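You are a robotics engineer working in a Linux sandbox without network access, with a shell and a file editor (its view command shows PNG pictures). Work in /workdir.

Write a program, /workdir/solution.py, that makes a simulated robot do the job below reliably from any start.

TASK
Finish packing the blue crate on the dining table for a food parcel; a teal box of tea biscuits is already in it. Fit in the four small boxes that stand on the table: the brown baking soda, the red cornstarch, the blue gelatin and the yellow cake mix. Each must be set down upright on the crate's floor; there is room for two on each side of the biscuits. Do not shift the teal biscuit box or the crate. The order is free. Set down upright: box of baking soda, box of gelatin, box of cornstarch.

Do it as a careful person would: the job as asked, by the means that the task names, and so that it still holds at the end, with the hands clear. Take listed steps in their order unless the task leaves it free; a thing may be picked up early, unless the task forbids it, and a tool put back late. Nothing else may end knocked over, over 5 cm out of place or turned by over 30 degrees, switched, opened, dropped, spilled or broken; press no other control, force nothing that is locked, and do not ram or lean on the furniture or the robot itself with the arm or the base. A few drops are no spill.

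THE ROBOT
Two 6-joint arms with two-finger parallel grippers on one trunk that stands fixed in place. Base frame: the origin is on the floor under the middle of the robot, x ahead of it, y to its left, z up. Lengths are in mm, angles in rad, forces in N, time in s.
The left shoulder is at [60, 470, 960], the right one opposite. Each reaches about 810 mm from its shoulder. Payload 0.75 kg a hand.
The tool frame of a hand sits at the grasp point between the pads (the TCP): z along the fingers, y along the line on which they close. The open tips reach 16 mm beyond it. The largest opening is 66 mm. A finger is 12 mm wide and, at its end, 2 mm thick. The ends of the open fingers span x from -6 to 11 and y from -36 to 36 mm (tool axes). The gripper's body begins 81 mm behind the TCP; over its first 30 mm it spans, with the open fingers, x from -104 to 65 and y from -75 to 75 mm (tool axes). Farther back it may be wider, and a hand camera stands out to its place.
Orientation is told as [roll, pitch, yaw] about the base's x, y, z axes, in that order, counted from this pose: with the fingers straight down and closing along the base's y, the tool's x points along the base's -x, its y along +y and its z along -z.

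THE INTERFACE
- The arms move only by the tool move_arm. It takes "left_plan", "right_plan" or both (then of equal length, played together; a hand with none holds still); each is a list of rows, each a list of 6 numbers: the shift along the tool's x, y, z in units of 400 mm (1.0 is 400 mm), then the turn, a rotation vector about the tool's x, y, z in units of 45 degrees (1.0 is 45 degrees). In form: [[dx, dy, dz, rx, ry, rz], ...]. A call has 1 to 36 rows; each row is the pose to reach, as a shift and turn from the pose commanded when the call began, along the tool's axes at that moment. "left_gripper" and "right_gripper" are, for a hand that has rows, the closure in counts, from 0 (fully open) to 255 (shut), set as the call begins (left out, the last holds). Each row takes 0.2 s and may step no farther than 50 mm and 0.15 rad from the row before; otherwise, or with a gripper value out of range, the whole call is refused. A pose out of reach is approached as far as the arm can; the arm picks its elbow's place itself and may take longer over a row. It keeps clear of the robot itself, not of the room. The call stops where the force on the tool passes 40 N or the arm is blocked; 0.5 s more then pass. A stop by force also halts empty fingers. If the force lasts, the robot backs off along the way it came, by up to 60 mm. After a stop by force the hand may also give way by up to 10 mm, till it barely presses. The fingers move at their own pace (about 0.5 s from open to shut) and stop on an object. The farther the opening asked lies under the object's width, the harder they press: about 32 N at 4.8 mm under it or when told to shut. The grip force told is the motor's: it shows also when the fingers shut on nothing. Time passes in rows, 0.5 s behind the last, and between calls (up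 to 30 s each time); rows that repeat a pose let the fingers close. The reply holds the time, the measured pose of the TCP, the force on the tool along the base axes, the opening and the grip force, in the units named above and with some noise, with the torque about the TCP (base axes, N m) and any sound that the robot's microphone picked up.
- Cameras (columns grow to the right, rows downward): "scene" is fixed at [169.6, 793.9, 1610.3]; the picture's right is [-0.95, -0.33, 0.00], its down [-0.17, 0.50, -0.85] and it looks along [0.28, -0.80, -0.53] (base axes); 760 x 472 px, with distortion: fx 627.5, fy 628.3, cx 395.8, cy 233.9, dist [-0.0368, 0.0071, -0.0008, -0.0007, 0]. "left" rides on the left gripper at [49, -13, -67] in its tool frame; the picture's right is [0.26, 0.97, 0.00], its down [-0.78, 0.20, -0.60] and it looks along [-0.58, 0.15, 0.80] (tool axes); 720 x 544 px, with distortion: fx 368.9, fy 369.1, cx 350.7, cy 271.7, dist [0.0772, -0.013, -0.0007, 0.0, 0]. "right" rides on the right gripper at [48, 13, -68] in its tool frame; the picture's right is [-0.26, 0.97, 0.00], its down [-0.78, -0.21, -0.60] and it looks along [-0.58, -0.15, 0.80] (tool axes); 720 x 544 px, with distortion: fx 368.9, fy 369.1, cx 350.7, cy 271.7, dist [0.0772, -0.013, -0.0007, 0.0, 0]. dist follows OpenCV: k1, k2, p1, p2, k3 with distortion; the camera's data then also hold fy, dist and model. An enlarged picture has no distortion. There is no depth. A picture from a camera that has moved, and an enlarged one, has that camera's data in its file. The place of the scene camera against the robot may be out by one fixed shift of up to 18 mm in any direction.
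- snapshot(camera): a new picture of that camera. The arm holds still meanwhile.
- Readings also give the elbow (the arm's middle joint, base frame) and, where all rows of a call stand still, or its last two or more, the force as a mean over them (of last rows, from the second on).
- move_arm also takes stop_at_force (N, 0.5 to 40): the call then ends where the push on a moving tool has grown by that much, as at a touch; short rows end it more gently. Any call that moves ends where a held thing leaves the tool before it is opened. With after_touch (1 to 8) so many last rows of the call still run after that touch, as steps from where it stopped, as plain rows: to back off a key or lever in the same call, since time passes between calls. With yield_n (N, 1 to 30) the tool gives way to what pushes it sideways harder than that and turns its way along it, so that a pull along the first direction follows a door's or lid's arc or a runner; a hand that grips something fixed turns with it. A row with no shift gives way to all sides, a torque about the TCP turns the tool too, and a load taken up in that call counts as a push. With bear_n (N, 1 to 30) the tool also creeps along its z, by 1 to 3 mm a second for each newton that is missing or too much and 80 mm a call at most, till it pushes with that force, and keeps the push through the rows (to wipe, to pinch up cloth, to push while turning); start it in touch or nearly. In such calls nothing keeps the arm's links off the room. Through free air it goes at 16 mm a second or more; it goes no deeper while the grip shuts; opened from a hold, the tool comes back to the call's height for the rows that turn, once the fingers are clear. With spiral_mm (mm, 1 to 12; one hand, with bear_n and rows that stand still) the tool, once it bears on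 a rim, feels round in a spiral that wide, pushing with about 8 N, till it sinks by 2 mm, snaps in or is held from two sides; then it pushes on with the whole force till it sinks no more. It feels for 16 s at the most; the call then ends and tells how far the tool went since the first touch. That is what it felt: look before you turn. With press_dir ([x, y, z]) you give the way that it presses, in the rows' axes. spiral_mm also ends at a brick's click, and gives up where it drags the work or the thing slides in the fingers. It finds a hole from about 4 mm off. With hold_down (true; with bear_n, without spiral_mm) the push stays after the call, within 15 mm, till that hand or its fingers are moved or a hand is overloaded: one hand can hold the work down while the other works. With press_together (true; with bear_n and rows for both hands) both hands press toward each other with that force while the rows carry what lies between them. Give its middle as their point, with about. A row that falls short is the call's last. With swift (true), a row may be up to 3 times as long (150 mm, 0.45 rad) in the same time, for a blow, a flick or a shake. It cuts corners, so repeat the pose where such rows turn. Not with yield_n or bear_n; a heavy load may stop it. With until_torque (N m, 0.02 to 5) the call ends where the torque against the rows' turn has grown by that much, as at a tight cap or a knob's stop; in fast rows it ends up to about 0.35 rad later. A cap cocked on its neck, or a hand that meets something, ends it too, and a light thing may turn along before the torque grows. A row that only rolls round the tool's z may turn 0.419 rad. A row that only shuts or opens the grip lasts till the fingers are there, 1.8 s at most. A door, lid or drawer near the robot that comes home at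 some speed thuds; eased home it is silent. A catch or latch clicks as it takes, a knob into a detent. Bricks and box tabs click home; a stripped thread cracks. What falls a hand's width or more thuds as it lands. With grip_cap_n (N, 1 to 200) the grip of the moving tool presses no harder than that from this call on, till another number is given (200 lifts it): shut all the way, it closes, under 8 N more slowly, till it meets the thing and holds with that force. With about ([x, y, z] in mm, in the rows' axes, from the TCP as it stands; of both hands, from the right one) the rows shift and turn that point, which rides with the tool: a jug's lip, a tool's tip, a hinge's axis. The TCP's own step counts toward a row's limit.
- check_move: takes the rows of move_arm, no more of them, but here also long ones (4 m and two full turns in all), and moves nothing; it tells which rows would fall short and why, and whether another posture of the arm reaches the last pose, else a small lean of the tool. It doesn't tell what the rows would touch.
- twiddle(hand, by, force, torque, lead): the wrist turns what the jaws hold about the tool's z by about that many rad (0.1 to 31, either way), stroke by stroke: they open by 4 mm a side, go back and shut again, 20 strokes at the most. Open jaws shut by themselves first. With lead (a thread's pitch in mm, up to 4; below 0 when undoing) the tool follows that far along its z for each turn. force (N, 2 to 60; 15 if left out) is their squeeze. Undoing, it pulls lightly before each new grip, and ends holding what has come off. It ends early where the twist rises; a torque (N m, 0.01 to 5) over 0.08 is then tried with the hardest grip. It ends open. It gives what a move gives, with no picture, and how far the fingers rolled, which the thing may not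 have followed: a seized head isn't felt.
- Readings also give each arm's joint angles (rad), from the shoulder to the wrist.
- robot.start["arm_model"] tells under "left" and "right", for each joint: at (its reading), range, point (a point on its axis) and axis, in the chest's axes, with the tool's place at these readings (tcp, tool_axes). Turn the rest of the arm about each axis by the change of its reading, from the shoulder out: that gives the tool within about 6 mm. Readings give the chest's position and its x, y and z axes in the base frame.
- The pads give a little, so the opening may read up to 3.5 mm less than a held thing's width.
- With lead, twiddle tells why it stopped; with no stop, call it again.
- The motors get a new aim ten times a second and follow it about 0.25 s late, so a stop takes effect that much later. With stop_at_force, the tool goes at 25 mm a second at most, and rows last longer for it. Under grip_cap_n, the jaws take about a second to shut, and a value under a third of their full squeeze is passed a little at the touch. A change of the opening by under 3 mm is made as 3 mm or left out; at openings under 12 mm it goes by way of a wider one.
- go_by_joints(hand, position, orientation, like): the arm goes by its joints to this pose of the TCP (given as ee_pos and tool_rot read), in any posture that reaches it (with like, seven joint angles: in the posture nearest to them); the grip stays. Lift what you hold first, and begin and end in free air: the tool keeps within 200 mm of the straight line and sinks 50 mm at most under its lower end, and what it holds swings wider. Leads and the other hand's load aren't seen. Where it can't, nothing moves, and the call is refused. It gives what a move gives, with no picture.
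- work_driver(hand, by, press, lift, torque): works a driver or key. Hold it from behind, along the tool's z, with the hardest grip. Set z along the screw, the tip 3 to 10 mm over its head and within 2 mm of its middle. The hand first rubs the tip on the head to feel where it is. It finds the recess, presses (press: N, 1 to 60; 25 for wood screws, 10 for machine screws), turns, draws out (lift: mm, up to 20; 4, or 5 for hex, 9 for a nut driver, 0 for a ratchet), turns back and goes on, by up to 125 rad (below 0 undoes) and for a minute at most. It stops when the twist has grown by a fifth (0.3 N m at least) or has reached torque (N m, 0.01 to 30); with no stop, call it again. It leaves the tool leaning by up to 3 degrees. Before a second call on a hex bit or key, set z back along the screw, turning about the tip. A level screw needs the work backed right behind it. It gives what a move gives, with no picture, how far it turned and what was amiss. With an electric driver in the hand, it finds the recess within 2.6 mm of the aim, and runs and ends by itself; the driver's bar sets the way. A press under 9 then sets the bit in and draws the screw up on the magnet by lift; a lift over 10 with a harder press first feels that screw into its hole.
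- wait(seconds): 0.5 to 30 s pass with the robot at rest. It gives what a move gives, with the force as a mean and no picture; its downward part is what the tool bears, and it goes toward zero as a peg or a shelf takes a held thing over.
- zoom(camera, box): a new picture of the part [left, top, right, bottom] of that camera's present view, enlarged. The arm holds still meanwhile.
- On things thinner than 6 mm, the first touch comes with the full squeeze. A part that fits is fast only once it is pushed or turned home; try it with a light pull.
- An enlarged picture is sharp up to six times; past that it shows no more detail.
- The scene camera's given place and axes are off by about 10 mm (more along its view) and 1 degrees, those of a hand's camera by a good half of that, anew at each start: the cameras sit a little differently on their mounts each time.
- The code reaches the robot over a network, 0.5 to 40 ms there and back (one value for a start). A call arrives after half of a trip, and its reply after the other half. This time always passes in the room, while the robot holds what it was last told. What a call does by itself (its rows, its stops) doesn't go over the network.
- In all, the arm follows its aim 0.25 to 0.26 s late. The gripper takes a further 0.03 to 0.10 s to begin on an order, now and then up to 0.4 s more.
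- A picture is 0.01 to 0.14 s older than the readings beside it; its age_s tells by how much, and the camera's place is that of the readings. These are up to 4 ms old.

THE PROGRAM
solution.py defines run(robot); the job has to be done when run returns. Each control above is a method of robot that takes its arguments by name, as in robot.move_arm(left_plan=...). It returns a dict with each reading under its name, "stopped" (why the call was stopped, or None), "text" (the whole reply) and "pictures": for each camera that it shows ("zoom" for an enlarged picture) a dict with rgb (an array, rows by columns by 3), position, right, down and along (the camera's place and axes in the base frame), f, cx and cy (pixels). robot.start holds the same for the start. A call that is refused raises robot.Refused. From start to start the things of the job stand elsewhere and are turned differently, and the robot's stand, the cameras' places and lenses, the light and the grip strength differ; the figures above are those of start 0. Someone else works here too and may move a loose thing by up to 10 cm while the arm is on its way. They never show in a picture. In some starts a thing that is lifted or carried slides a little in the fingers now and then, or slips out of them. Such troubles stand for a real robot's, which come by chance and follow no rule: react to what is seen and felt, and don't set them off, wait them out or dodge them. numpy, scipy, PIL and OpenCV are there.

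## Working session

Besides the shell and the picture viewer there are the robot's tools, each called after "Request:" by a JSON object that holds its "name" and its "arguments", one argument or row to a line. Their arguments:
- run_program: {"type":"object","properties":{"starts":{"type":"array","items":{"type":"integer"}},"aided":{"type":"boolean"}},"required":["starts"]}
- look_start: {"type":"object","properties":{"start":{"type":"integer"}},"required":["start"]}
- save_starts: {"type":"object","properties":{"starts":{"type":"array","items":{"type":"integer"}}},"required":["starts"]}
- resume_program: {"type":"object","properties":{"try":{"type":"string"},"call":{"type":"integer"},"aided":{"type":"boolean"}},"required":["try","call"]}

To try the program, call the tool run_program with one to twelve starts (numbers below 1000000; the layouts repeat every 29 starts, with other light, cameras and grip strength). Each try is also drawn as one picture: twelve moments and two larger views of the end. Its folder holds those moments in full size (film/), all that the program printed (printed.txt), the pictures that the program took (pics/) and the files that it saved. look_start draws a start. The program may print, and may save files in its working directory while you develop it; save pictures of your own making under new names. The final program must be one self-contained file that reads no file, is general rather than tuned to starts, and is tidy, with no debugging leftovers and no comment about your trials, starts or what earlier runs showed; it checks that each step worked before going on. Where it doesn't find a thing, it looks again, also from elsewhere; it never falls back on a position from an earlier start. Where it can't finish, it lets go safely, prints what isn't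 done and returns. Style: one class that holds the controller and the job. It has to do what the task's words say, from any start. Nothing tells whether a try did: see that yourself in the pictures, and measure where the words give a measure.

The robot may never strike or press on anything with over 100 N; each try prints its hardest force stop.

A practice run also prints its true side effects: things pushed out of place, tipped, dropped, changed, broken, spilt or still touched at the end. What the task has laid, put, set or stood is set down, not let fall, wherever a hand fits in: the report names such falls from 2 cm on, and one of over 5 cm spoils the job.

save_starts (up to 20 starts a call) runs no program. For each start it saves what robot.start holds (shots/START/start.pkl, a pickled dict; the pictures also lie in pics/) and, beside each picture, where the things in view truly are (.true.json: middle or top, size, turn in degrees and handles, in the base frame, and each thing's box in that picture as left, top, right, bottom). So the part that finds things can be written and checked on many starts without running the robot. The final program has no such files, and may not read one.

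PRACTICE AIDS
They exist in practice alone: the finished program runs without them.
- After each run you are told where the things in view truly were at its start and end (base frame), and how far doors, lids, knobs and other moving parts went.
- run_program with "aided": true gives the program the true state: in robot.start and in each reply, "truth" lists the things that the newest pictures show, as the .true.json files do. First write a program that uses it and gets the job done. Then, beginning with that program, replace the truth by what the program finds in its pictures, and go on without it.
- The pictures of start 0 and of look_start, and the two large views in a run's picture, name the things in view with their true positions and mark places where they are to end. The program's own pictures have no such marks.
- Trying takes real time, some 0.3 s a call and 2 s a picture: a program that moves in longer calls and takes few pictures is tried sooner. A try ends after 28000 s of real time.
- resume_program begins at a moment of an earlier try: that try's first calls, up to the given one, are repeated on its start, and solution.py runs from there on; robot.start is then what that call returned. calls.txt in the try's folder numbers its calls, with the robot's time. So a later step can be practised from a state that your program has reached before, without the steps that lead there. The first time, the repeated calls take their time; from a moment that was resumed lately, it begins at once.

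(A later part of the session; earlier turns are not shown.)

Request:
{"name": "run_program", "arguments": {
  "starts": [45,50,51,52,53,55,61,62,63,64,65,66],
  "aided": true
}}

```text
start 45: the program ran to its end; ended at 280 s after 182 calls; force stops 0; side effects: none; picture: runs/013_start45/film.png
truly, at the start (base frame, mm): box of baking soda middle [600.0, -370.0, 825.0], turned 0.0 degrees; recycling crate middle [530.0, -150.0, 805.0], turned 0.0 degrees; box of gelatin middle [558.0, 90.0, 825.0], turned 130.0 degrees; box of cornstarch middle [459.0, -419.0, 825.0], turned 98.0 degrees; box of cake mix middle [531.0, 0.0, 825.0], turned 4.0 degrees; box of tea biscuits middle [530.0, -150.0, 794.0], turned 90.0 degrees
truly, at the end (base frame, mm): box of baking soda middle [456.0, -199.0, 829.0], turned 0.0 degrees; recycling crate middle [530.0, -150.0, 805.0], turned 0.0 degrees; box of gelatin middle [455.0, -114.0, 829.0], turned 120.0 degrees; box of cornstarch middle [603.0, -185.0, 829.0], turned -120.0 degrees; box of cake mix middle [604.0, -101.0, 829.0], turned 0.0 degrees; box of tea biscuits middle [530.0, -150.0, 794.0], turned 90.0 degrees
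All four boxes stand upright in the crate.

start 50: the program ran to its end; ended at 375 s after 231 calls; force stops 0; side effects: none; picture: runs/013_start50/film.png
truly, at the start (base frame, mm): box of baking soda middle [599.0, -276.0, 825.0], turned 3.0 degrees; recycling crate middle [530.0, -100.0, 805.0], turned 0.0 degrees; box of gelatin middle [569.0, 221.0, 825.0], turned -85.0 degrees; box of cornstarch middle [476.0, -305.0, 825.0], turned 45.0 degrees; box of cake mix middle [476.0, 129.0, 825.0], turned 180.0 degrees; box of tea biscuits middle [530.0, -100.0, 794.0], turned 90.0 degrees
truly, at the end (base frame, mm): box of baking soda middle [603.0, -158.0, 829.0], turned 0.0 degrees; recycling crate middle [530.0, -100.0, 805.0], turned 0.0 degrees; box of gelatin middle [457.0, -137.0, 829.0], turned -60.0 degrees; box of cornstarch middle [602.0, -61.0, 829.0], turned 60.0 degrees; box of cake mix middle [456.0, -39.0, 829.0], turned -179.0 degrees; box of tea biscuits middle [530.0, -100.0, 794.0], turned 90.0 degrees
truly, parts that move: near table leaf slides from 0 (shut) to 300 (open) mm: 0 at the start, 0 to 0 on the way, 0 at the end
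Setback: the right arm was stopped in row 18 (right hand): the held thing left the tool; the commanded pose is now the measured one.
Setback: the cornstarch slipped out of the fingers.
Setback: the cornstarch slid in the fingers.
All four boxes stand upright in the crate.

start 51: the program ran to its end; ended at 278 s after 179 calls; force stops 0; side effects: none; picture: runs/013_start51/film.png
truly, at the start (base frame, mm): box of baking soda middle [618.0, -439.0, 825.0], turned -105.0 degrees; recycling crate middle [480.0, -150.0, 805.0], turned 0.0 degrees; box of gelatin middle [550.0, 70.0, 825.0], turned 0.0 degrees; box of cornstarch middle [365.0, -404.0, 825.0], turned -89.0 degrees; box of cake mix middle [414.0, 33.0, 825.0], turned 45.0 degrees; box of tea biscuits middle [480.0, -150.0, 794.0], turned 90.0 degrees; near table leaf middle [675.0, -320.0, 720.0], slid to 0.0 (shut 0.0, open 300.0)
truly, at the end (base frame, mm): box of baking soda middle [553.0, -100.0, 829.0], turned 180.0 degrees; recycling crate middle [480.0, -150.0, 805.0], turned 0.0 degrees; box of gelatin middle [407.0, -113.0, 829.0], turned -60.0 degrees; box of cornstarch middle [405.0, -199.0, 829.0], turned 180.0 degrees; box of cake mix middle [554.0, -188.0, 829.0], turned 59.0 degrees; box of tea biscuits middle [480.0, -150.0, 794.0], turned 90.0 degrees
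truly, parts that move: near table leaf slides from 0 (shut) to 300 (open) mm: 0 at the start, 0 to 0 on the way, 0 at the end
All four boxes stand upright in the crate.

start 52: the program ran to its end; ended at 331 s after 209 calls; force stops 0; side effects: none; picture: runs/013_start52/film.png
truly, at the start (base frame, mm): box of baking soda middle [650.0, -270.0, 825.0], turned 0.0 degrees; recycling crate middle [580.0, -50.0, 805.0], turned 0.0 degrees; box of gelatin middle [680.0, 192.0, 825.0], turned -71.0 degrees; box of cornstarch middle [533.0, -276.0, 825.0], turned 90.0 degrees; box of cake mix middle [499.0, 263.0, 825.0], turned -42.0 degrees
truly, at the end (base frame, mm): box of baking soda middle [655.0, -109.0, 829.0], turned 0.0 degrees; recycling crate middle [580.0, -50.0, 805.0], turned 0.0 degrees; box of gelatin middle [507.0, 11.0, 829.0], turned 1.0 degrees; box of cornstarch middle [652.0, -11.0, 829.0], turned 60.0 degrees; box of cake mix middle [506.0, -90.0, 829.0], turned -60.0 degrees
truly, parts that move: near table leaf slides from 0 (shut) to 300 (open) mm: 0 at the start, 0 to 0 on the way, 0 at the end; far table leaf slides from 0 (shut) to 300 (open) mm: 0 at the start, 0 to 0 on the way, 0 at the end
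Setback: the gelatin slid in the fingers.
All four boxes stand upright in the crate.

start 53: the program ran to its end; ended at 393 s after 250 calls; force stops 0; side effects: none; picture: runs/013_start53/film.png
truly, at the start (base frame, mm): box of baking soda middle [607.0, -403.0, 825.0], turned 138.0 degrees; recycling crate middle [530.0, -150.0, 805.0], turned 0.0 degrees; box of gelatin middle [600.0, 70.0, 825.0], turned 0.0 degrees; box of cornstarch middle [439.0, -504.0, 825.0], turned -176.0 degrees; box of cake mix middle [479.0, 193.0, 825.0], turned 176.0 degrees; box of tea biscuits middle [530.0, -150.0, 794.0], turned 90.0 degrees
truly, at the end (base frame, mm): box of baking soda middle [603.0, -99.0, 829.0], turned 180.0 degrees; recycling crate middle [530.0, -150.0, 805.0], turned 0.0 degrees; box of gelatin middle [456.0, -101.0, 829.0], turned -180.0 degrees; box of cornstarch middle [456.0, -201.0, 829.0], turned -180.0 degrees; box of cake mix middle [603.0, -190.0, 829.0], turned 59.0 degrees; box of tea biscuits middle [530.0, -150.0, 794.0], turned 90.0 degrees
truly, parts that move: near table leaf slides from 0 (shut) to 300 (open) mm: 0 at the start, 0 to 0 on the way, 0 at the end
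All four boxes stand upright in the crate.

start 55: the program ran to its end; ended at 392 s after 241 calls; force stops 0; side effects: none; picture: runs/013_start55/film.png
truly, at the start (base frame, mm): box of baking soda middle [638.0, -276.0, 825.0], turned -41.0 degrees; recycling crate middle [530.0, -50.0, 805.0], turned 0.0 degrees; box of gelatin middle [600.0, 170.0, 825.0], turned 0.0 degrees; box of cornstarch middle [513.0, -376.0, 825.0], turned -7.0 degrees; box of cake mix middle [450.0, 142.0, 825.0], turned 6.0 degrees; box of tea biscuits middle [530.0, -50.0, 794.0], turned 90.0 degrees
truly, at the end (base frame, mm): box of baking soda middle [600.0, -100.0, 829.0], turned 0.0 degrees; recycling crate middle [530.0, -50.0, 805.0], turned 0.0 degrees; box of gelatin middle [605.0, -14.0, 829.0], turned -60.0 degrees; box of cornstarch middle [457.0, -99.0, 829.0], turned 0.0 degrees; box of cake mix middle [456.0, -14.0, 829.0], turned -60.0 degrees
Setback: the gelatin is held too high.
Setback: the gelatin is held too high.
All four boxes stand upright in the crate.

start 61: the program ran to its end; ended at 321 s after 198 calls; force stops 0; side effects: none; picture: runs/013_start61/film.png
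truly, at the start (base frame, mm): box of baking soda middle [556.0, -340.0, 825.0], turned -180.0 degrees; recycling crate middle [530.0, -100.0, 805.0], turned 0.0 degrees; box of gelatin middle [635.0, 216.0, 825.0], turned -76.0 degrees; box of cornstarch middle [460.0, -424.0, 825.0], turned -86.0 degrees; box of cake mix middle [503.0, 67.0, 825.0], turned 86.0 degrees; box of tea biscuits middle [530.0, -100.0, 794.0], turned 90.0 degrees
truly, at the end (base frame, mm): box of baking soda middle [605.0, -138.0, 829.0], turned -121.0 degrees; recycling crate middle [530.0, -100.0, 805.0], turned 0.0 degrees; box of gelatin middle [458.0, -41.0, 829.0], turned 0.0 degrees; box of cornstarch middle [604.0, -48.0, 829.0], turned -180.0 degrees; box of cake mix middle [456.0, -139.0, 829.0], turned 120.0 degrees; box of tea biscuits middle [530.0, -100.0, 794.0], turned 90.0 degrees
Setback: the gelatin is held too high.
All four boxes stand upright in the crate.

start 62: the program ran to its end; ended at 302 s after 188 calls; force stops 0; side effects: none; picture: runs/013_start62/film.png
truly, at the start (base frame, mm): box of baking soda middle [720.0, -262.0, 825.0], turned 6.0 degrees; recycling crate middle [530.0, 0.0, 805.0], turned 0.0 degrees; box of gelatin middle [619.0, 215.0, 825.0], turned -82.0 degrees; box of cornstarch middle [424.0, -268.0, 825.0], turned 179.0 degrees; box of cake mix middle [476.0, 176.0, 825.0], turned 13.0 degrees; box of tea biscuits middle [530.0, 0.0, 794.0], turned 90.0 degrees
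truly, at the end (base frame, mm): box of baking soda middle [606.0, -46.0, 829.0], turned 0.0 degrees; recycling crate middle [530.0, 0.0, 805.0], turned 0.0 degrees; box of gelatin middle [606.0, 37.0, 829.0], turned -59.0 degrees; box of cornstarch middle [456.0, -48.0, 829.0], turned -180.0 degrees; box of cake mix middle [453.0, 36.0, 829.0], turned -60.0 degrees
truly, parts that move: near table leaf slides from 0 (shut) to 300 (open) mm: 0 at the start, 0 to 0 on the way, 0 at the end
All four boxes stand upright in the crate.

start 63: the program ran to its end; ended at 316 s after 202 calls; force stops 0; side effects: none; picture: runs/013_start63/film.png
truly, at the start (base frame, mm): box of baking soda middle [582.0, -362.0, 825.0], turned -18.0 degrees; recycling crate middle [530.0, -150.0, 805.0], turned 0.0 degrees; box of gelatin middle [600.0, 70.0, 825.0], turned 0.0 degrees; box of cornstarch middle [458.0, -343.0, 825.0], turned 50.0 degrees; box of cake mix middle [429.0, 112.0, 825.0], turned 0.0 degrees; box of tea biscuits middle [530.0, -150.0, 794.0], turned 90.0 degrees
truly, at the end (base frame, mm): box of baking soda middle [603.0, -186.0, 829.0], turned 60.0 degrees; recycling crate middle [530.0, -150.0, 805.0], turned 0.0 degrees; box of gelatin middle [456.0, -117.0, 829.0], turned -60.0 degrees; box of cornstarch middle [457.0, -201.0, 829.0], turned 0.0 degrees; box of cake mix middle [603.0, -98.0, 829.0], turned -180.0 degrees; box of tea biscuits middle [530.0, -150.0, 794.0], turned 90.0 degrees
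truly, parts that move: far table leaf slides from 0 (shut) to 300 (open) mm: 0 at the start, 0 to 0 on the way, 0 at the end; near table leaf slides from 0 (shut) to 300 (open) mm: 0 at the start, 0 to 0 on the way, 0 at the end
All four boxes stand upright in the crate.

start 64: the program ran to its end; ended at 343 s after 234 calls; force stops 0; side effects: none; picture: runs/013_start64/film.png
truly, at the start (base frame, mm): box of baking soda middle [600.0, -370.0, 825.0], turned 0.0 degrees; recycling crate middle [530.0, -150.0, 805.0], turned 0.0 degrees; box of gelatin middle [654.0, 154.0, 825.0], turned 128.0 degrees; box of cornstarch middle [485.0, -361.0, 825.0], turned -78.0 degrees; box of cake mix middle [402.0, 56.0, 825.0], turned -178.0 degrees; box of tea biscuits middle [530.0, -150.0, 794.0], turned 90.0 degrees
truly, at the end (base frame, mm): box of baking soda middle [604.0, -187.0, 829.0], turned 60.0 degrees; recycling crate middle [530.0, -150.0, 805.0], turned 0.0 degrees; box of gelatin middle [458.0, -115.0, 829.0], turned 120.0 degrees; box of cornstarch middle [455.0, -201.0, 829.0], turned 180.0 degrees; box of cake mix middle [605.0, -98.0, 829.0], turned -180.0 degrees; box of tea biscuits middle [530.0, -150.0, 794.0], turned 90.0 degrees
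truly, parts that move: far table leaf slides from 0 (shut) to 300 (open) mm: 0 at the start, 0 to 0 on the way, 0 at the end; near table leaf slides from 0 (shut) to 300 (open) mm: 0 at the start, 0 to 0 on the way, 0 at the end
Setback: the cornstarch is held too high.
Setback: the gelatin is held too high.
All four boxes stand upright in the crate.

start 65: the program ran to its end; ended at 391 s after 260 calls; force stops 0; side effects: none; picture: runs/013_start65/film.png
truly, at the start (base frame, mm): box of baking soda middle [674.0, -316.0, 825.0], turned -85.0 degrees; recycling crate middle [530.0, -150.0, 805.0], turned 0.0 degrees; box of gelatin middle [581.0, 32.0, 825.0], turned 99.0 degrees; box of cornstarch middle [442.0, -350.0, 825.0], turned 0.0 degrees; box of cake mix middle [416.0, 78.0, 825.0], turned -40.0 degrees; box of tea biscuits middle [530.0, -150.0, 794.0], turned 90.0 degrees
truly, at the end (base frame, mm): box of baking soda middle [605.0, -186.0, 829.0], turned -120.0 degrees; recycling crate middle [530.0, -150.0, 805.0], turned 0.0 degrees; box of gelatin middle [455.0, -101.0, 829.0], turned 0.0 degrees; box of cornstarch middle [455.0, -200.0, 829.0], turned 0.0 degrees; box of cake mix middle [605.0, -101.0, 829.0], turned 180.0 degrees; box of tea biscuits middle [530.0, -150.0, 794.0], turned 90.0 degrees
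truly, parts that move: near table leaf slides from 0 (shut) to 300 (open) mm: 0 at the start, 0 to 0 on the way, 0 at the end
All four boxes stand upright in the crate.

start 66: the program ran to its end; ended at 300 s after 183 calls; force stops 0; side effects: none; picture: runs/013_start66/film.png
truly, at the start (base frame, mm): box of baking soda middle [579.0, -375.0, 825.0], turned 129.0 degrees; recycling crate middle [530.0, -100.0, 805.0], turned 0.0 degrees; box of gelatin middle [600.0, 120.0, 825.0], turned 0.0 degrees; box of cornstarch middle [406.0, -386.0, 825.0], turned 93.0 degrees; box of cake mix middle [459.0, 169.0, 825.0], turned 84.0 degrees; box of tea biscuits middle [530.0, -100.0, 794.0], turned 90.0 degrees
truly, at the end (base frame, mm): box of baking soda middle [604.0, -46.0, 829.0], turned -180.0 degrees; recycling crate middle [530.0, -100.0, 805.0], turned 0.0 degrees; box of gelatin middle [456.0, -41.0, 829.0], turned 0.0 degrees; box of cornstarch middle [604.0, -138.0, 829.0], turned 59.0 degrees; box of cake mix middle [455.0, -138.0, 829.0], turned 120.0 degrees; box of tea biscuits middle [530.0, -100.0, 794.0], turned 90.0 degrees
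All four boxes stand upright in the crate.
```

```bash
cd /workdir; for s in 50 55 52; do echo == $s; grep -E "CHOOSE|TROUBLE|SETBACK|hold |LET GO|!!|REJECT" runs/013_start$s/log.txt | cut -c1-190; done; cat /tmp/shake3.txt | wc -l; grep -E "FAIL|STOP|!!" /tmp/shake3.txt | cut -c1-260
```

```text
== 50
 27 CHOOSE  cornstarch right lean 55 from [ 477.7 -305.   822.1] 45 to [607.9 -65.2 826.1] 60 PACKS cost 12.3 2.0s
 44   hold cornstarch pads [-1.3 -0.1 39.7] lean 53.7 y axis [-0.5 57.3  0.7]
 44 CHOOSE held cornstarch right lean 54 from [ 478.1 -306.3  843.1] 45 to [606.9 -64.3 825.5] 60 PACKS cost 10.0 1.3s
   !! 46 move_arm stopped in row 18 (right hand): the held thing left the tool; the commanded []
 46 TROUBLE the right arm was stopped in row 18 (right hand): the held thing left the tool; the commanded pose is now the measured one
 46 SETBACK the right arm was stopped in row 18 (right hand): the held thing left the tool; the commanded pose is now the measured one
 46 TROUBLE the cornstarch slipped out of the fingers
 46 SETBACK the cornstarch slipped out of the fingers
 47 LET GO cornstarch at [ 491.2 -273.1  922.9] yaw 48 tilt 2.8 ERR [  6.9   2.  101.4] -0.5 TRUE [482.0, -274.0, 825.0] 49.0 0
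 54 CHOOSE  cornstarch right lean 64 from [ 483.7 -274.7  821.6] 49 to [607.2 -64.3 825.6] 60 PACKS cost 12.3 1.9s
 68   hold cornstarch pads [ 0.3 -0.1 44.8] lean 63.6 y axis [-0.3 57.3  0.4]
 68 CHOOSE held cornstarch right lean 64 from [ 481.2 -274.4  842. ] 49 to [607.1 -63.7 825.3] 60 PACKS cost 10.0 1.4s
 74   hold cornstarch pads [ 0.5 -0.4 51.3] lean 63.8 y axis [-0.1 57.3 -0. ]
 81   hold cornstarch pads [-0.3 -0.3 56.2] lean 64.1 y axis [ 0.2 57.3 -0.2]
 81 TROUBLE the cornstarch slid in the fingers
 81 SETBACK the cornstarch slid in the fingers
 84   hold cornstarch pads [-0.3 -0.3 56.3] lean 64.1 y axis [ 0.2 57.3 -0.2]
 84 CHOOSE held cornstarch right lean 64 from [606.6 -62.4 834.1] 60 to [606.7 -63.6 825.7] 60 PACKS cost 10.0 1.3s
 89   hold cornstarch pads [-0.2 -0.1 56.2] lean 64.1 y axis [ 0.1 57.3 -0.3]
 97   hold cornstarch pads [-0.3 -0.1 56.4] lean 64.2 y axis [ 0.1 57.3 -0.2]
100 LET GO cornstarch at [605.5 -62.1 825.6] yaw 60 tilt 0.2 ERR [ 1.6 -0.8 -0.1] -0.1 TRUE [602.0, -61.0, 829.0] 60.0 0
108 CHOOSE  baking soda right lean 64 from [ 600.8 -277.1  821.5] 3 to [ 606.5 -160.5  825.5] -0 PACKS cost 9.7 1.5s
124   hold baking soda pads [-0.4 -0.1 44.1] lean 63.5 y axis [-0.2 57.3 -0.1]
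124 CHOOSE held baking soda right lean 64 from [ 600.7 -278.8  841. ] 2 to [ 606.5 -160.3  825.6] -0 PACKS cost 7.6 0.9s
129   hold baking soda pads [ 0.1  0.1 44.1] lean 63.2 y axis [ 0.  57.3  0. ]
136   hold baking soda pads [ 0.6  0.1 44. ] lean 63.4 y axis [-0.  57.3  0.1]
138 LET GO baking soda at [ 606.  -160.8  826. ] yaw -0 tilt 0.2 ERR [ 1.  -2.8 -0.7] -0.1 TRUE [603.0, -158.0, 830.0] 0.0 0
147 CHOOSE  gelatin left lean 55 from [573.5 220.9 821.1] 95 to [ 458.1 -136.9  825.5] -60 PACKS cost 6.5 1.1s
167   hold gelatin pads [ 2.8 -0.6 45.8] lean 55.4 y axis [ 0.2 57.3  0.4]
167 CHOOSE held gelatin left lean 55 from [572.4 226.3 838.3] -86 to [ 457.9 -137.   825.6] -60 PACKS cost 4.6 0.5s
173   hold gelatin pads [ 3.   0.3 43.6] lean 55.1 y axis [ 0.8 57.3  0.1]
179   hold gelatin pads [ 2.4  0.5 43.7] lean 54.9 y axis [ 0.6 57.3  0.3]
182 LET GO gelatin at [ 458.4 -137.   825.6] yaw -60 tilt 0.4 ERR [ 0.5  1.1 -0.2] -0.0 TRUE [456.0, -138.0, 829.0] -60.0 1
191 CHOOSE  cake mix left lean 64 from [479.  128.9 821.8] -1 to [458.2 -40.1 826. ] -0 PACKS cost 2.9 0.6s
206   hold cake mix pads [ 1.1 -0.2 44.3] lean 63.9 y axis [-0.7 57.3  1.3]
206 CHOOSE held cake mix left lean 64 from [477.5 132.2 842.5] -1 to [458.2 -40.2 826.5] -0 PACKS cost 1.0 0.1s
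212   hold cake mix pads [ 1.5 -0.4 43.7] lean 63.8 y axis [-0.8 57.3  0.9]
218   hold cake mix pads [ 0.6 -0.6 43.6] lean 63.2 y axis [-1.3 57.3  1.1]
221 LET GO cake mix at [459.7 -39.8 827. ] yaw -0 tilt 0.5 ERR [1.5 0.6 0.6] -1.1 TRUE [456.0, -40.0, 829.0] -179.0 1
== 55
 14 CHOOSE  baking soda right lean 45 from [ 635.8 -286.4  821.8] 138 to [ 603.8 -109.   825.9] -1 PACKS cost 11.1 3.1s
 31   hold baking soda pads [-1.  -0.1 38.4] lean 44.5 y axis [ 0.2 57.3 -0.5]
 31 CHOOSE held baking soda right lean 45 from [ 633.9 -286.4  843.3] -43 to [ 603.2 -108.4  826.6] -1 PACKS cost 8.9 1.7s
 37   hold baking soda pads [-0.3 -0.3 38.4] lean 44.7 y axis [ 0.5 57.3 -0.4]
 50   hold baking soda pads [-0.7 -0.3 38.5] lean 44.8 y axis [ 0.4 57.3 -0.6]
 52 LET GO baking soda at [ 602.4 -108.9  828.1] yaw -1 tilt 0.6 ERR [-0.  -2.5 -0.7] -1.0 TRUE [603.0, -99.0, 831.0] 0.0 0
 60 CHOOSE  cornstarch right lean 15 from [ 508.4 -385.   822.7] -8 to [ 454.9 -106.3  826.8] -1 PACKS cost 8.1 1.9s
 74   hold cornstarch pads [-0.1 -0.  36.8] lean 14.4 y axis [ 0.4 57.3 -0.3]
 74 CHOOSE held cornstarch right lean 14 from [ 506.7 -386.2  846. ] -8 to [ 454.8 -106.4  827. ] -1 PACKS cost 6.1 1.1s
 80   hold cornstarch pads [ 0.1 -0.2 37.1] lean 14.6 y axis [ 0.2 57.3 -0.6]
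 89   hold cornstarch pads [ 0.  -0.1 37. ] lean 14.6 y axis [ 0.2 57.3 -0.6]
 92 LET GO cornstarch at [ 456.6 -105.4  827.3] yaw -1 tilt 0.5 ERR [-0.3  1.2  0.2] -0.9 TRUE [457.0, -99.0, 829.0] 0.0 0
100 CHOOSE  cake mix left lean 30 from [452.2 137.2 823.5] 6 to [456.5 -19.6 827.3] -61 PACKS cost 5.6 1.3s
116   hold cake mix pads [-0.6  0.1 33.7] lean 29.4 y axis [-0.3 57.3 -0.1]
116 CHOOSE held cake mix left lean 29 from [451.1 139.  844.5] 6 to [456.4 -19.7 827.9] -61 PACKS cost 3.5 0.7s
122   hold cake mix pads [-0.5  0.  36.3] lean 29.8 y axis [ 0.1 57.3 -0.2]
130   hold cake mix pads [-0.7  0.1 36.4] lean 29.7 y axis [-0.3 57.3 -0.1]
133 LET GO cake mix at [456.1 -19.9 827.3] yaw -61 tilt 0.4 ERR [ 1.1  1.7 -0.3] -1.0 TRUE [455.0, -14.0, 829.0] -60.0 0
142 CHOOSE  gelatin left lean 64 from [603.9 162.4 823.3] -1 to [605.1 -22.1 827.6] -61 PACKS cost 3.4 0.7s
159   hold gelatin pads [ 0.3  0.1 70.9] lean 64.2 y axis [-0.2 57.3 -0.6]
159 TROUBLE the gelatin is held too high
159 SETBACK the gelatin is held too high
160 LET GO gelatin at [604.5 163.7 824.4] yaw -1 tilt 0.9 ERR [ 4.4  1.5 -0.3] -1.0 TRUE [600.0, 170.0, 826.0] 0.0 1
169 CHOOSE  gelatin left lean 72 from [604.5 163.9 823.4] -1 to [605.2 -22.2 827.5] -61 PACKS cost 3.4 0.7s
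185   hold gelatin pads [ 1.5  0.  66.3] lean 71.3 y axis [-0.1 57.3  0.4]
185 TROUBLE the gelatin is held too high
185 SETBACK the gelatin is held too high
   !! 186 move_arm stopped in row 2 (left hand): the held thing left the tool; the commanded p []
186 TROUBLE the left arm was stopped in row 2 (left hand): the held thing left the tool; the commanded pose is now the measured one
187 LET GO gelatin at [601.9 163.4 826.6] yaw -1 tilt 1.2 ERR [4.6 5.5 2. ] -0.8 TRUE [597.0, 166.0, 826.0] 0.0 4
196 CHOOSE  gelatin left lean 64 from [601.3 163.5 823.4] -1 to [605.3 -22.3 827.6] -61 PACKS cost 4.1 0.7s
212   hold gelatin pads [ 1.9 -0.  43.8] lean 64.0 y axis [-0.6 57.3  0.5]
212 CHOOSE held gelatin left lean 64 from [599.8 165.8 846.9] -1 to [605.2 -22.2 827.8] -61 PACKS cost 1.4 0.1s
218   hold gelatin pads [ 1.9 -0.1 49. ] lean 64.0 y axis [-0.2 57.3 -0. ]
228   hold gelatin pads [ 1.1 -0.2 49.3] lean 64.4 y axis [-0.4 57.3 -0.2]
232 LET GO gelatin at [606.6 -22.1 827.1] yaw -61 tilt 0.1 ERR [ 1.4 -0.2 -0.6] -0.7 TRUE [605.0, -14.0, 829.0] -60.0 0
== 52
 27 CHOOSE  cornstarch right lean 72 from [ 532.  -281.7  822.8] 90 to [654.5 -19.2 826.7] 60 PACKS cost 15.4 1.7s
 47   hold cornstarch pads [-0.  -0.4 49.1] lean 72.2 y axis [-0.2 57.3  0.5]
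 47 CHOOSE held cornstarch right lean 72 from [ 531.5 -280.5  847.3] 90 to [654.1 -17.9 826.6] 60 PACKS cost 13.1 1.0s
 53   hold cornstarch pads [-0.9 -0.4 49.6] lean 71.9 y axis [-0.4 57.3  0.5]
 60   hold cornstarch pads [-0.7 -0.4 49.3] lean 71.8 y axis [ 0.1 57.3  0.3]
 64 LET GO cornstarch at [651.1 -15.  826.6] yaw 61 tilt 0.4 ERR [ 0.7  0.3 -0.1] 0.6 TRUE [651.0, -11.0, 829.0] 60.0 0
 72 CHOOSE  baking soda right lean 64 from [ 649.6 -275.6  822.5] -0 to [ 653.8 -114.4  826.5] -0 PACKS cost 11.1 1.4s
 92   hold baking soda pads [ 2.5 -0.4 48.7] lean 64.5 y axis [ 0.  57.3  1.1]
 92 CHOOSE held baking soda right lean 65 from [ 650.  -274.9  849.6] -1 to [ 653.7 -114.   826.5] 0 PACKS cost 8.9 0.7s
 97   hold baking soda pads [ 2.9 -0.7 48.6] lean 64.3 y axis [-0.  57.3  1.2]
104   hold baking soda pads [ 2.7 -0.9 48.6] lean 64.2 y axis [ 0.1 57.3  1.1]
110 LET GO baking soda at [ 654.9 -114.7  826.4] yaw -0 tilt 0.7 ERR [ 1.4 -2.  -0.2] -0.4 TRUE [654.0, -109.0, 829.0] 0.0 0
119 CHOOSE  cake mix left lean 55 from [497.7 259.5 822.6] 139 to [505.2 -90.9 826.3] -60 PACKS cost 8.0 0.9s
134   hold cake mix pads [ 1.2  0.6 40.9] lean 54.4 y axis [ 0.4 57.3 -0.3]
134 CHOOSE held cake mix left lean 54 from [496.7 264.1 843.3] -41 to [505.2 -91.  826.8] -60 PACKS cost 5.9 0.5s
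140   hold cake mix pads [ 1.   0.8 40.5] lean 54.5 y axis [ 0.2 57.3 -0.4]
148   hold cake mix pads [ 1.2  0.9 40.6] lean 54.5 y axis [-0.2 57.3  0. ]
151 LET GO cake mix at [504.2 -92.5 826.1] yaw -60 tilt 0.4 ERR [-1.2  1.2 -0.6] -0.0 TRUE [506.0, -90.0, 829.0] -60.0 0
158 CHOOSE  gelatin left lean 72 from [680.  188.9 822.5] 109 to [505.1   6.1 826.7] 0 PACKS cost 5.1 0.6s
174   hold gelatin pads [ 1.5 -0.2 48.5] lean 72.1 y axis [-5.7 57.   0.9]
174 CHOOSE held gelatin left lean 72 from [680.  190.9 841.4] -69 to [504.8   6.1 826.8] 0 PACKS cost 1.1 0.2s
181   hold gelatin pads [ 1.6  0.1 48.4] lean 66.2 y axis [-5.2 57.1 -0. ]
181 TROUBLE the gelatin slid in the fingers
181 SETBACK the gelatin slid in the fingers
184   hold gelatin pads [ 1.7  0.3 48.3] lean 66.2 y axis [-5.2 57.1 -0.1]
184 CHOOSE held gelatin left lean 66 from [507.4  11.1 956.7] 1 to [504.8   6.2 826.7] 0 PACKS cost 1.0 0.1s
189   hold gelatin pads [ 1.7  0.4 48.4] lean 66.3 y axis [-5.2 57.1 -0.1]
196   hold gelatin pads [ 1.8  0.4 48.3] lean 66.0 y axis [-5.2 57.1  0.4]
199 LET GO gelatin at [505.7   7.  826.6] yaw 0 tilt 0.3 ERR [-0.5 -0.5  0.1] -0.9 TRUE [507.0, 11.0, 829.0] 1.0 0
174
47 ba@(768,-366,-87) FAIL 3/21s q5 10 cost 1013.5 | ca L30>tab(-96,192,-105) 499/537 125/134 | ca R55>IN(74,-37,60) 543/542 150/148 | co R15>IN(-74,-50,0) 469/520 111/128 | ge L55>IN(-74,37,-60) 438/528 119/147
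112 ba@(779,-483,-95) FAIL 4/21s q5 12 cost 1012.9 | co R55>IN(74,-37,60) 431/542 102/148 | ca L55>IN(-74,37,-60) 436/528 115/147 | ge L45>tab(-96,192,30) 505/543 136/137 | ge R72>IN(-74,-60,0) 525/396 148/114
116 ba@(853,-367,-129) FAIL 2/8s q5 9 cost 1012.8 | ca R64>IN(74,-37,60) 551/528 151/147 | co R15>IN(-74,-50,0) 410/520 95/128 | ge L72>IN(-74,37,-60) 524/499 146/144
```

```bash
cd /workdir; cat dev/mont.py; ls runs/013_start52 | grep -E "ov1[678]"; awk '$1>=158 && $1<=182' runs/013_start52/log.txt | cut -c1-230
```

```text
import sys,cv2,numpy as np,os
def mont(files,out,cols=3,w=640):
    ims=[]
    for f in files:
        i=cv2.imread(f) if isinstance(f,str) else f
        h=int(w*544/720); s=min(w/i.shape[1],h/i.shape[0])
        j=cv2.resize(i,None,fx=s,fy=s,interpolation=cv2.INTER_AREA); o=np.zeros((h,w,3),np.uint8); o[:min(h,j.shape[0]),:min(w,j.shape[1])]=j[:h,:w]
        if isinstance(f,str): cv2.putText(o,os.path.basename(f)[:-4],(5,20),0,0.6,(0,255,0),2)
        ims.append(o)
    while len(ims)%cols: ims.append(ims[0]*0)
    cv2.imwrite(out,np.vstack([np.hstack(ims[r:r+cols]) for r in range(0,len(ims),cols)]))
if __name__=='__main__': mont(sys.argv[4:],sys.argv[1],int(sys.argv[2]),int(sys.argv[3]))
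ov161_scene.jpg
ov162_left.jpg
ov163_right.jpg
ov168_left.jpg
ov169_right.jpg
ov172_scene.jpg
ov173_left.jpg
ov174_right.jpg
ov179_scene.jpg
ov180_left.jpg
ov181_right.jpg
ov182_scene.jpg
ov183_left.jpg
ov184_right.jpg
ov187_scene.jpg
ov188_left.jpg
ov189_right.jpg
158    follow crate s:0.77/134 l:0.76/133 r:0.78/147 at [579.5 -53.9 802.7] yaw 0 tilt 0.1 ERR [-0.5 -3.9 -2.3] 0.0
158    follow baking soda s:0.87/111 l:0.83/107 r:0.89/116 at [ 654.4 -113.4  826.7] yaw -0 tilt 0.1 ERR [-0.1 -0.5 -0. ] -0.2
158    follow cornstarch s:0.89/64 l:0.87/116 r:0.84/106 at [651.2 -14.4 826.6] yaw 61 tilt 0.2 ERR [-0.3  0.4 -0.1] 0.8
158    follow gelatin s:0.91/119 l:0.87/185 r:0.89/159 at [680.  188.9 822.5] yaw 109 tilt 0.1 ERR [ 0.5  0.8 -0.2] -0.3
158    adopt cake mix merit 75 s:0.87/108 l:0.84/100 r:0.85/119 at [504.8 -93.7 826.7] yaw -60 tilt 0.0 ERR [-0.7  0.1  0. ] -0.1
158 CHOOSE  gelatin left lean 72 from [680.  188.9 822.5] 109 to [505.1   6.1 826.7] 0 PACKS cost 5.1 0.6s
159  drive right 6 to [ 354.9 -337.3 1139.7] miss [1.6 0.5 1.1] max 1.6 q [  2.4 -27.  113.1  40.7  67.4 -62.3] bias [-0.9  0.3  0.   1.5  0.6 -0.5] F [12.9  0.5  8.2] w 66.1 S 625
160  drive left 24 to [677.  199.1 961.9] miss [-3.2 -9.4 -0.8] max 9.4 q [-11.7  46.6  62.8 -82.1  49.3  99.8] bias [-0.1 -0.   0.   0.7 -0.2 -0.4] F [-21.7   6.8   2.7] w 65.5 S 1476
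163    follow crate s:0.84/90 r:0.91/53 at [579.5 -53.9 802.7] yaw 0 tilt 0.1 ERR [-0.5 -3.9 -2.3] 0.0
163    follow baking soda s:0.88/111 l:0.79/34 r:0.86/77 at [ 654.2 -113.5  826.7] yaw -0 tilt 0.1 ERR [-0.2 -0.6 -0. ] -0.2
163    follow cornstarch s:0.91/64 l:0.91/30 r:0.86/117 at [651.1 -14.5 826.6] yaw 61 tilt 0.2 ERR [-0.3  0.4 -0.1] 0.8
163    adopt gelatin merit 80 s:0.91/117 r:0.91/159 at [679.5 188.5 822.6] yaw 108 tilt 0.0 ERR [ 0.   0.4 -0.1] -0.6
163    follow cake mix s:0.87/108 r:0.87/98 at [504.7 -94.  826.7] yaw -60 tilt 0.0 ERR [-0.7 -0.2  0. ] -0.3
164  drive left 2 to [676.5 198.8 962. ] miss [-1.1 -1.8 -0.5] max 1.8 q [-10.9  46.5  62.8 -82.2  50.  100.1] bias [-0.  -0.1  0.2  0.5 -0.2 -0.1] F [19.6 -4.7 -2.7] w 65.5 S 1475
165  drive left 5 to [676.5 198.8 922.2] miss [ 0.1 -0.7  3.2] max 3.2 q [-10.9  49.6  64.3 -86.1  49.1 106.2] bias [ 0.1  0.1  0.2  0.2 -0.   0.5] F [ 4.1 -0.5  4.9] w 65.5 S 1483
166  drive left 1 to [676.5 198.8 922.2] miss [-0.7  0.2  0.9] max 0.9 q [-10.7  49.9  64.5 -87.1  49.7 107.8] bias [ 0.1  0.1  0.2  0.5 -0.2 -0.1] F [ 3.6 -2.8  4.6] w 65.5 S 1483
167  drive left 6 to [676.5 198.8 877.2] miss [-0.7  1.6 -0. ] max 1.6 q [-10.7  54.3  64.9 -90.5  49.1 112.7] bias [ 0.   0.3 -0.2  0.4 -0.1  0.2] F [-21.    5.9   5.7] w 65.5 S 1492
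169    follow crate l:0.88/28 r:0.91/53 at [579.4 -53.9 802.7] yaw -0 tilt 0.1 ERR [-0.6 -3.9 -2.3] -0.0
169    follow baking soda r:0.86/79 at [ 654.2 -113.5  826.6] yaw -0 tilt 0.1 ERR [-0.2 -0.7 -0.1] -0.2
169    follow cornstarch l:0.87/63 r:0.86/117 at [650.9 -14.4 826.6] yaw 61 tilt 0.2 ERR [-0.4  0.4 -0.1] 0.8
169    adopt gelatin merit 43 l:0.78/53 r:0.85/152 at [679.  190.2 822.8] yaw 109 tilt 0.0 ERR [-0.3  2.  -0. ] -0.4
169    follow cake mix r:0.88/96 at [504.7 -93.9 826.8] yaw -60 tilt 0.0 ERR [-0.6 -0.1  0.1] -0.3
170  fingers left 0 45.9
171  drive left 3 to [677.9 199.4 902.9] miss [-1.7  0.4 -6.6] max 7.1 q [-10.8  52.2  64.7 -88.3  48.7 109.9] bias [ 0.  -0.  -0.2  0.2  0.   0.3] F [ 27.1  -5.  -13.6] w 45.9 S 1489
174    follow crate s:0.85/86 l:0.72/22 r:0.91/49 at [579.2 -53.9 802.8] yaw 0 tilt 0.1 ERR [-0.8 -3.9 -2.2] 0.0
174    adopt gelatin merit 64 s:0.79/130 l:0.65/25 r:0.88/155 at [679.8 191.2 841. ] yaw -69 tilt 1.1 ERR [-0.4  2.  -0.8] 1.1
174    follow cake mix s:0.88/108 r:0.88/86 at [504.6 -94.1 826.9] yaw -60 tilt 0.1 ERR [-0.5 -0.2  0.1] -0.4
174    follow baking soda s:0.87/111 r:0.85/76 at [ 654.  -113.5  826.7] yaw -0 tilt 0.1 ERR [-0.2 -0.6 -0.1] -0.2
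174    follow cornstarch s:0.90/64 l:0.89/84 r:0.86/117 at [650.7 -14.4 826.7] yaw 61 tilt 0.2 ERR [-0.5  0.4 -0.1] 0.7
174   hold gelatin pads [ 1.5 -0.2 48.5] lean 72.1 y axis [-5.7 57.   0.9]
174 CHOOSE held gelatin left lean 72 from [680.  190.9 841.4] -69 to [504.8   6.1 826.8] 0 PACKS cost 1.1 0.2s
175  drive right 5 to [ 346.6 -334.7 1125.1] miss [-1.4 -0.6 -0.7] max 1.4 q [  6.3 -23.8 109.2  32.1  74.7 -59.5] bias [-0.7  0.3 -0.1  1.4  0.4 -0.7] F [-10.7  -1.6 -10.2] w 66.1 S 615
178  drive left 50 to [493.1  10.  998.8] miss [ 0.4 -2.  12.6] max 13.4 q [-63.   42.4  61.   76.3  66.  -97.4] bias [ 0.   0.5  0.5  0.6  0.  -0.1] F [-6.5 17.1 -2.9] w 45.4 S 1418
181    follow crate s:0.88/67 r:0.72/119 at [579.2 -53.8 802.8] yaw 0 tilt 0.1 ERR [-0.8 -3.8 -2.2] 0.0
181    adopt gelatin merit 63 s:0.74/186 l:0.83/26 r:0.88/136 at [507.4  11.1 956.7] yaw 1 tilt 6.1 ERR [-0.7 -0.1  0. ] -0.4
181    follow cake mix s:0.88/108 r:0.86/119 at [504.5 -94.3 826.9] yaw -60 tilt 0.1 ERR [-0.6 -0.5  0.1] -0.4
181    follow baking soda s:0.88/93 r:0.89/116 at [ 653.9 -113.6  826.7] yaw -0 tilt 0.1 ERR [-0.2 -0.8 -0. ] -0.2
181    follow cornstarch s:0.92/64 r:0.84/114 at [650.6 -14.4 826.6] yaw 61 tilt 0.2 ERR [-0.5  0.3 -0.1] 0.7
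181   hold gelatin pads [ 1.6  0.1 48.4] lean 66.2 y axis [-5.2 57.1 -0. ]
181 TROUBLE the gelatin slid in the fingers
181 SETBACK the gelatin slid in the fingers
```

```bash
cd /workdir/runs/013_start52; python ../../dev/mont.py /tmp/m.png 3 560 ov168_left.jpg ov173_left.jpg ov180_left.jpg ov172_scene.jpg ov174_right.jpg ov181_right.jpg; python - <<'EOF'
import pickle
c=pickle.load(open('calls.pkl','rb'))
for n in (169,172,174,179,181,188):
    for t in c[n][2].get('truth') or []:
        if 'gelatin' in t['name']: print(n,t, c[n][2]['left_ee_pos'],c[n][2]['left_tool_rot'])
EOF
```

```text
Traceback (most recent call last):
  File "<stdin>", line 5, in <module>
KeyError: 'left_ee_pos'
```

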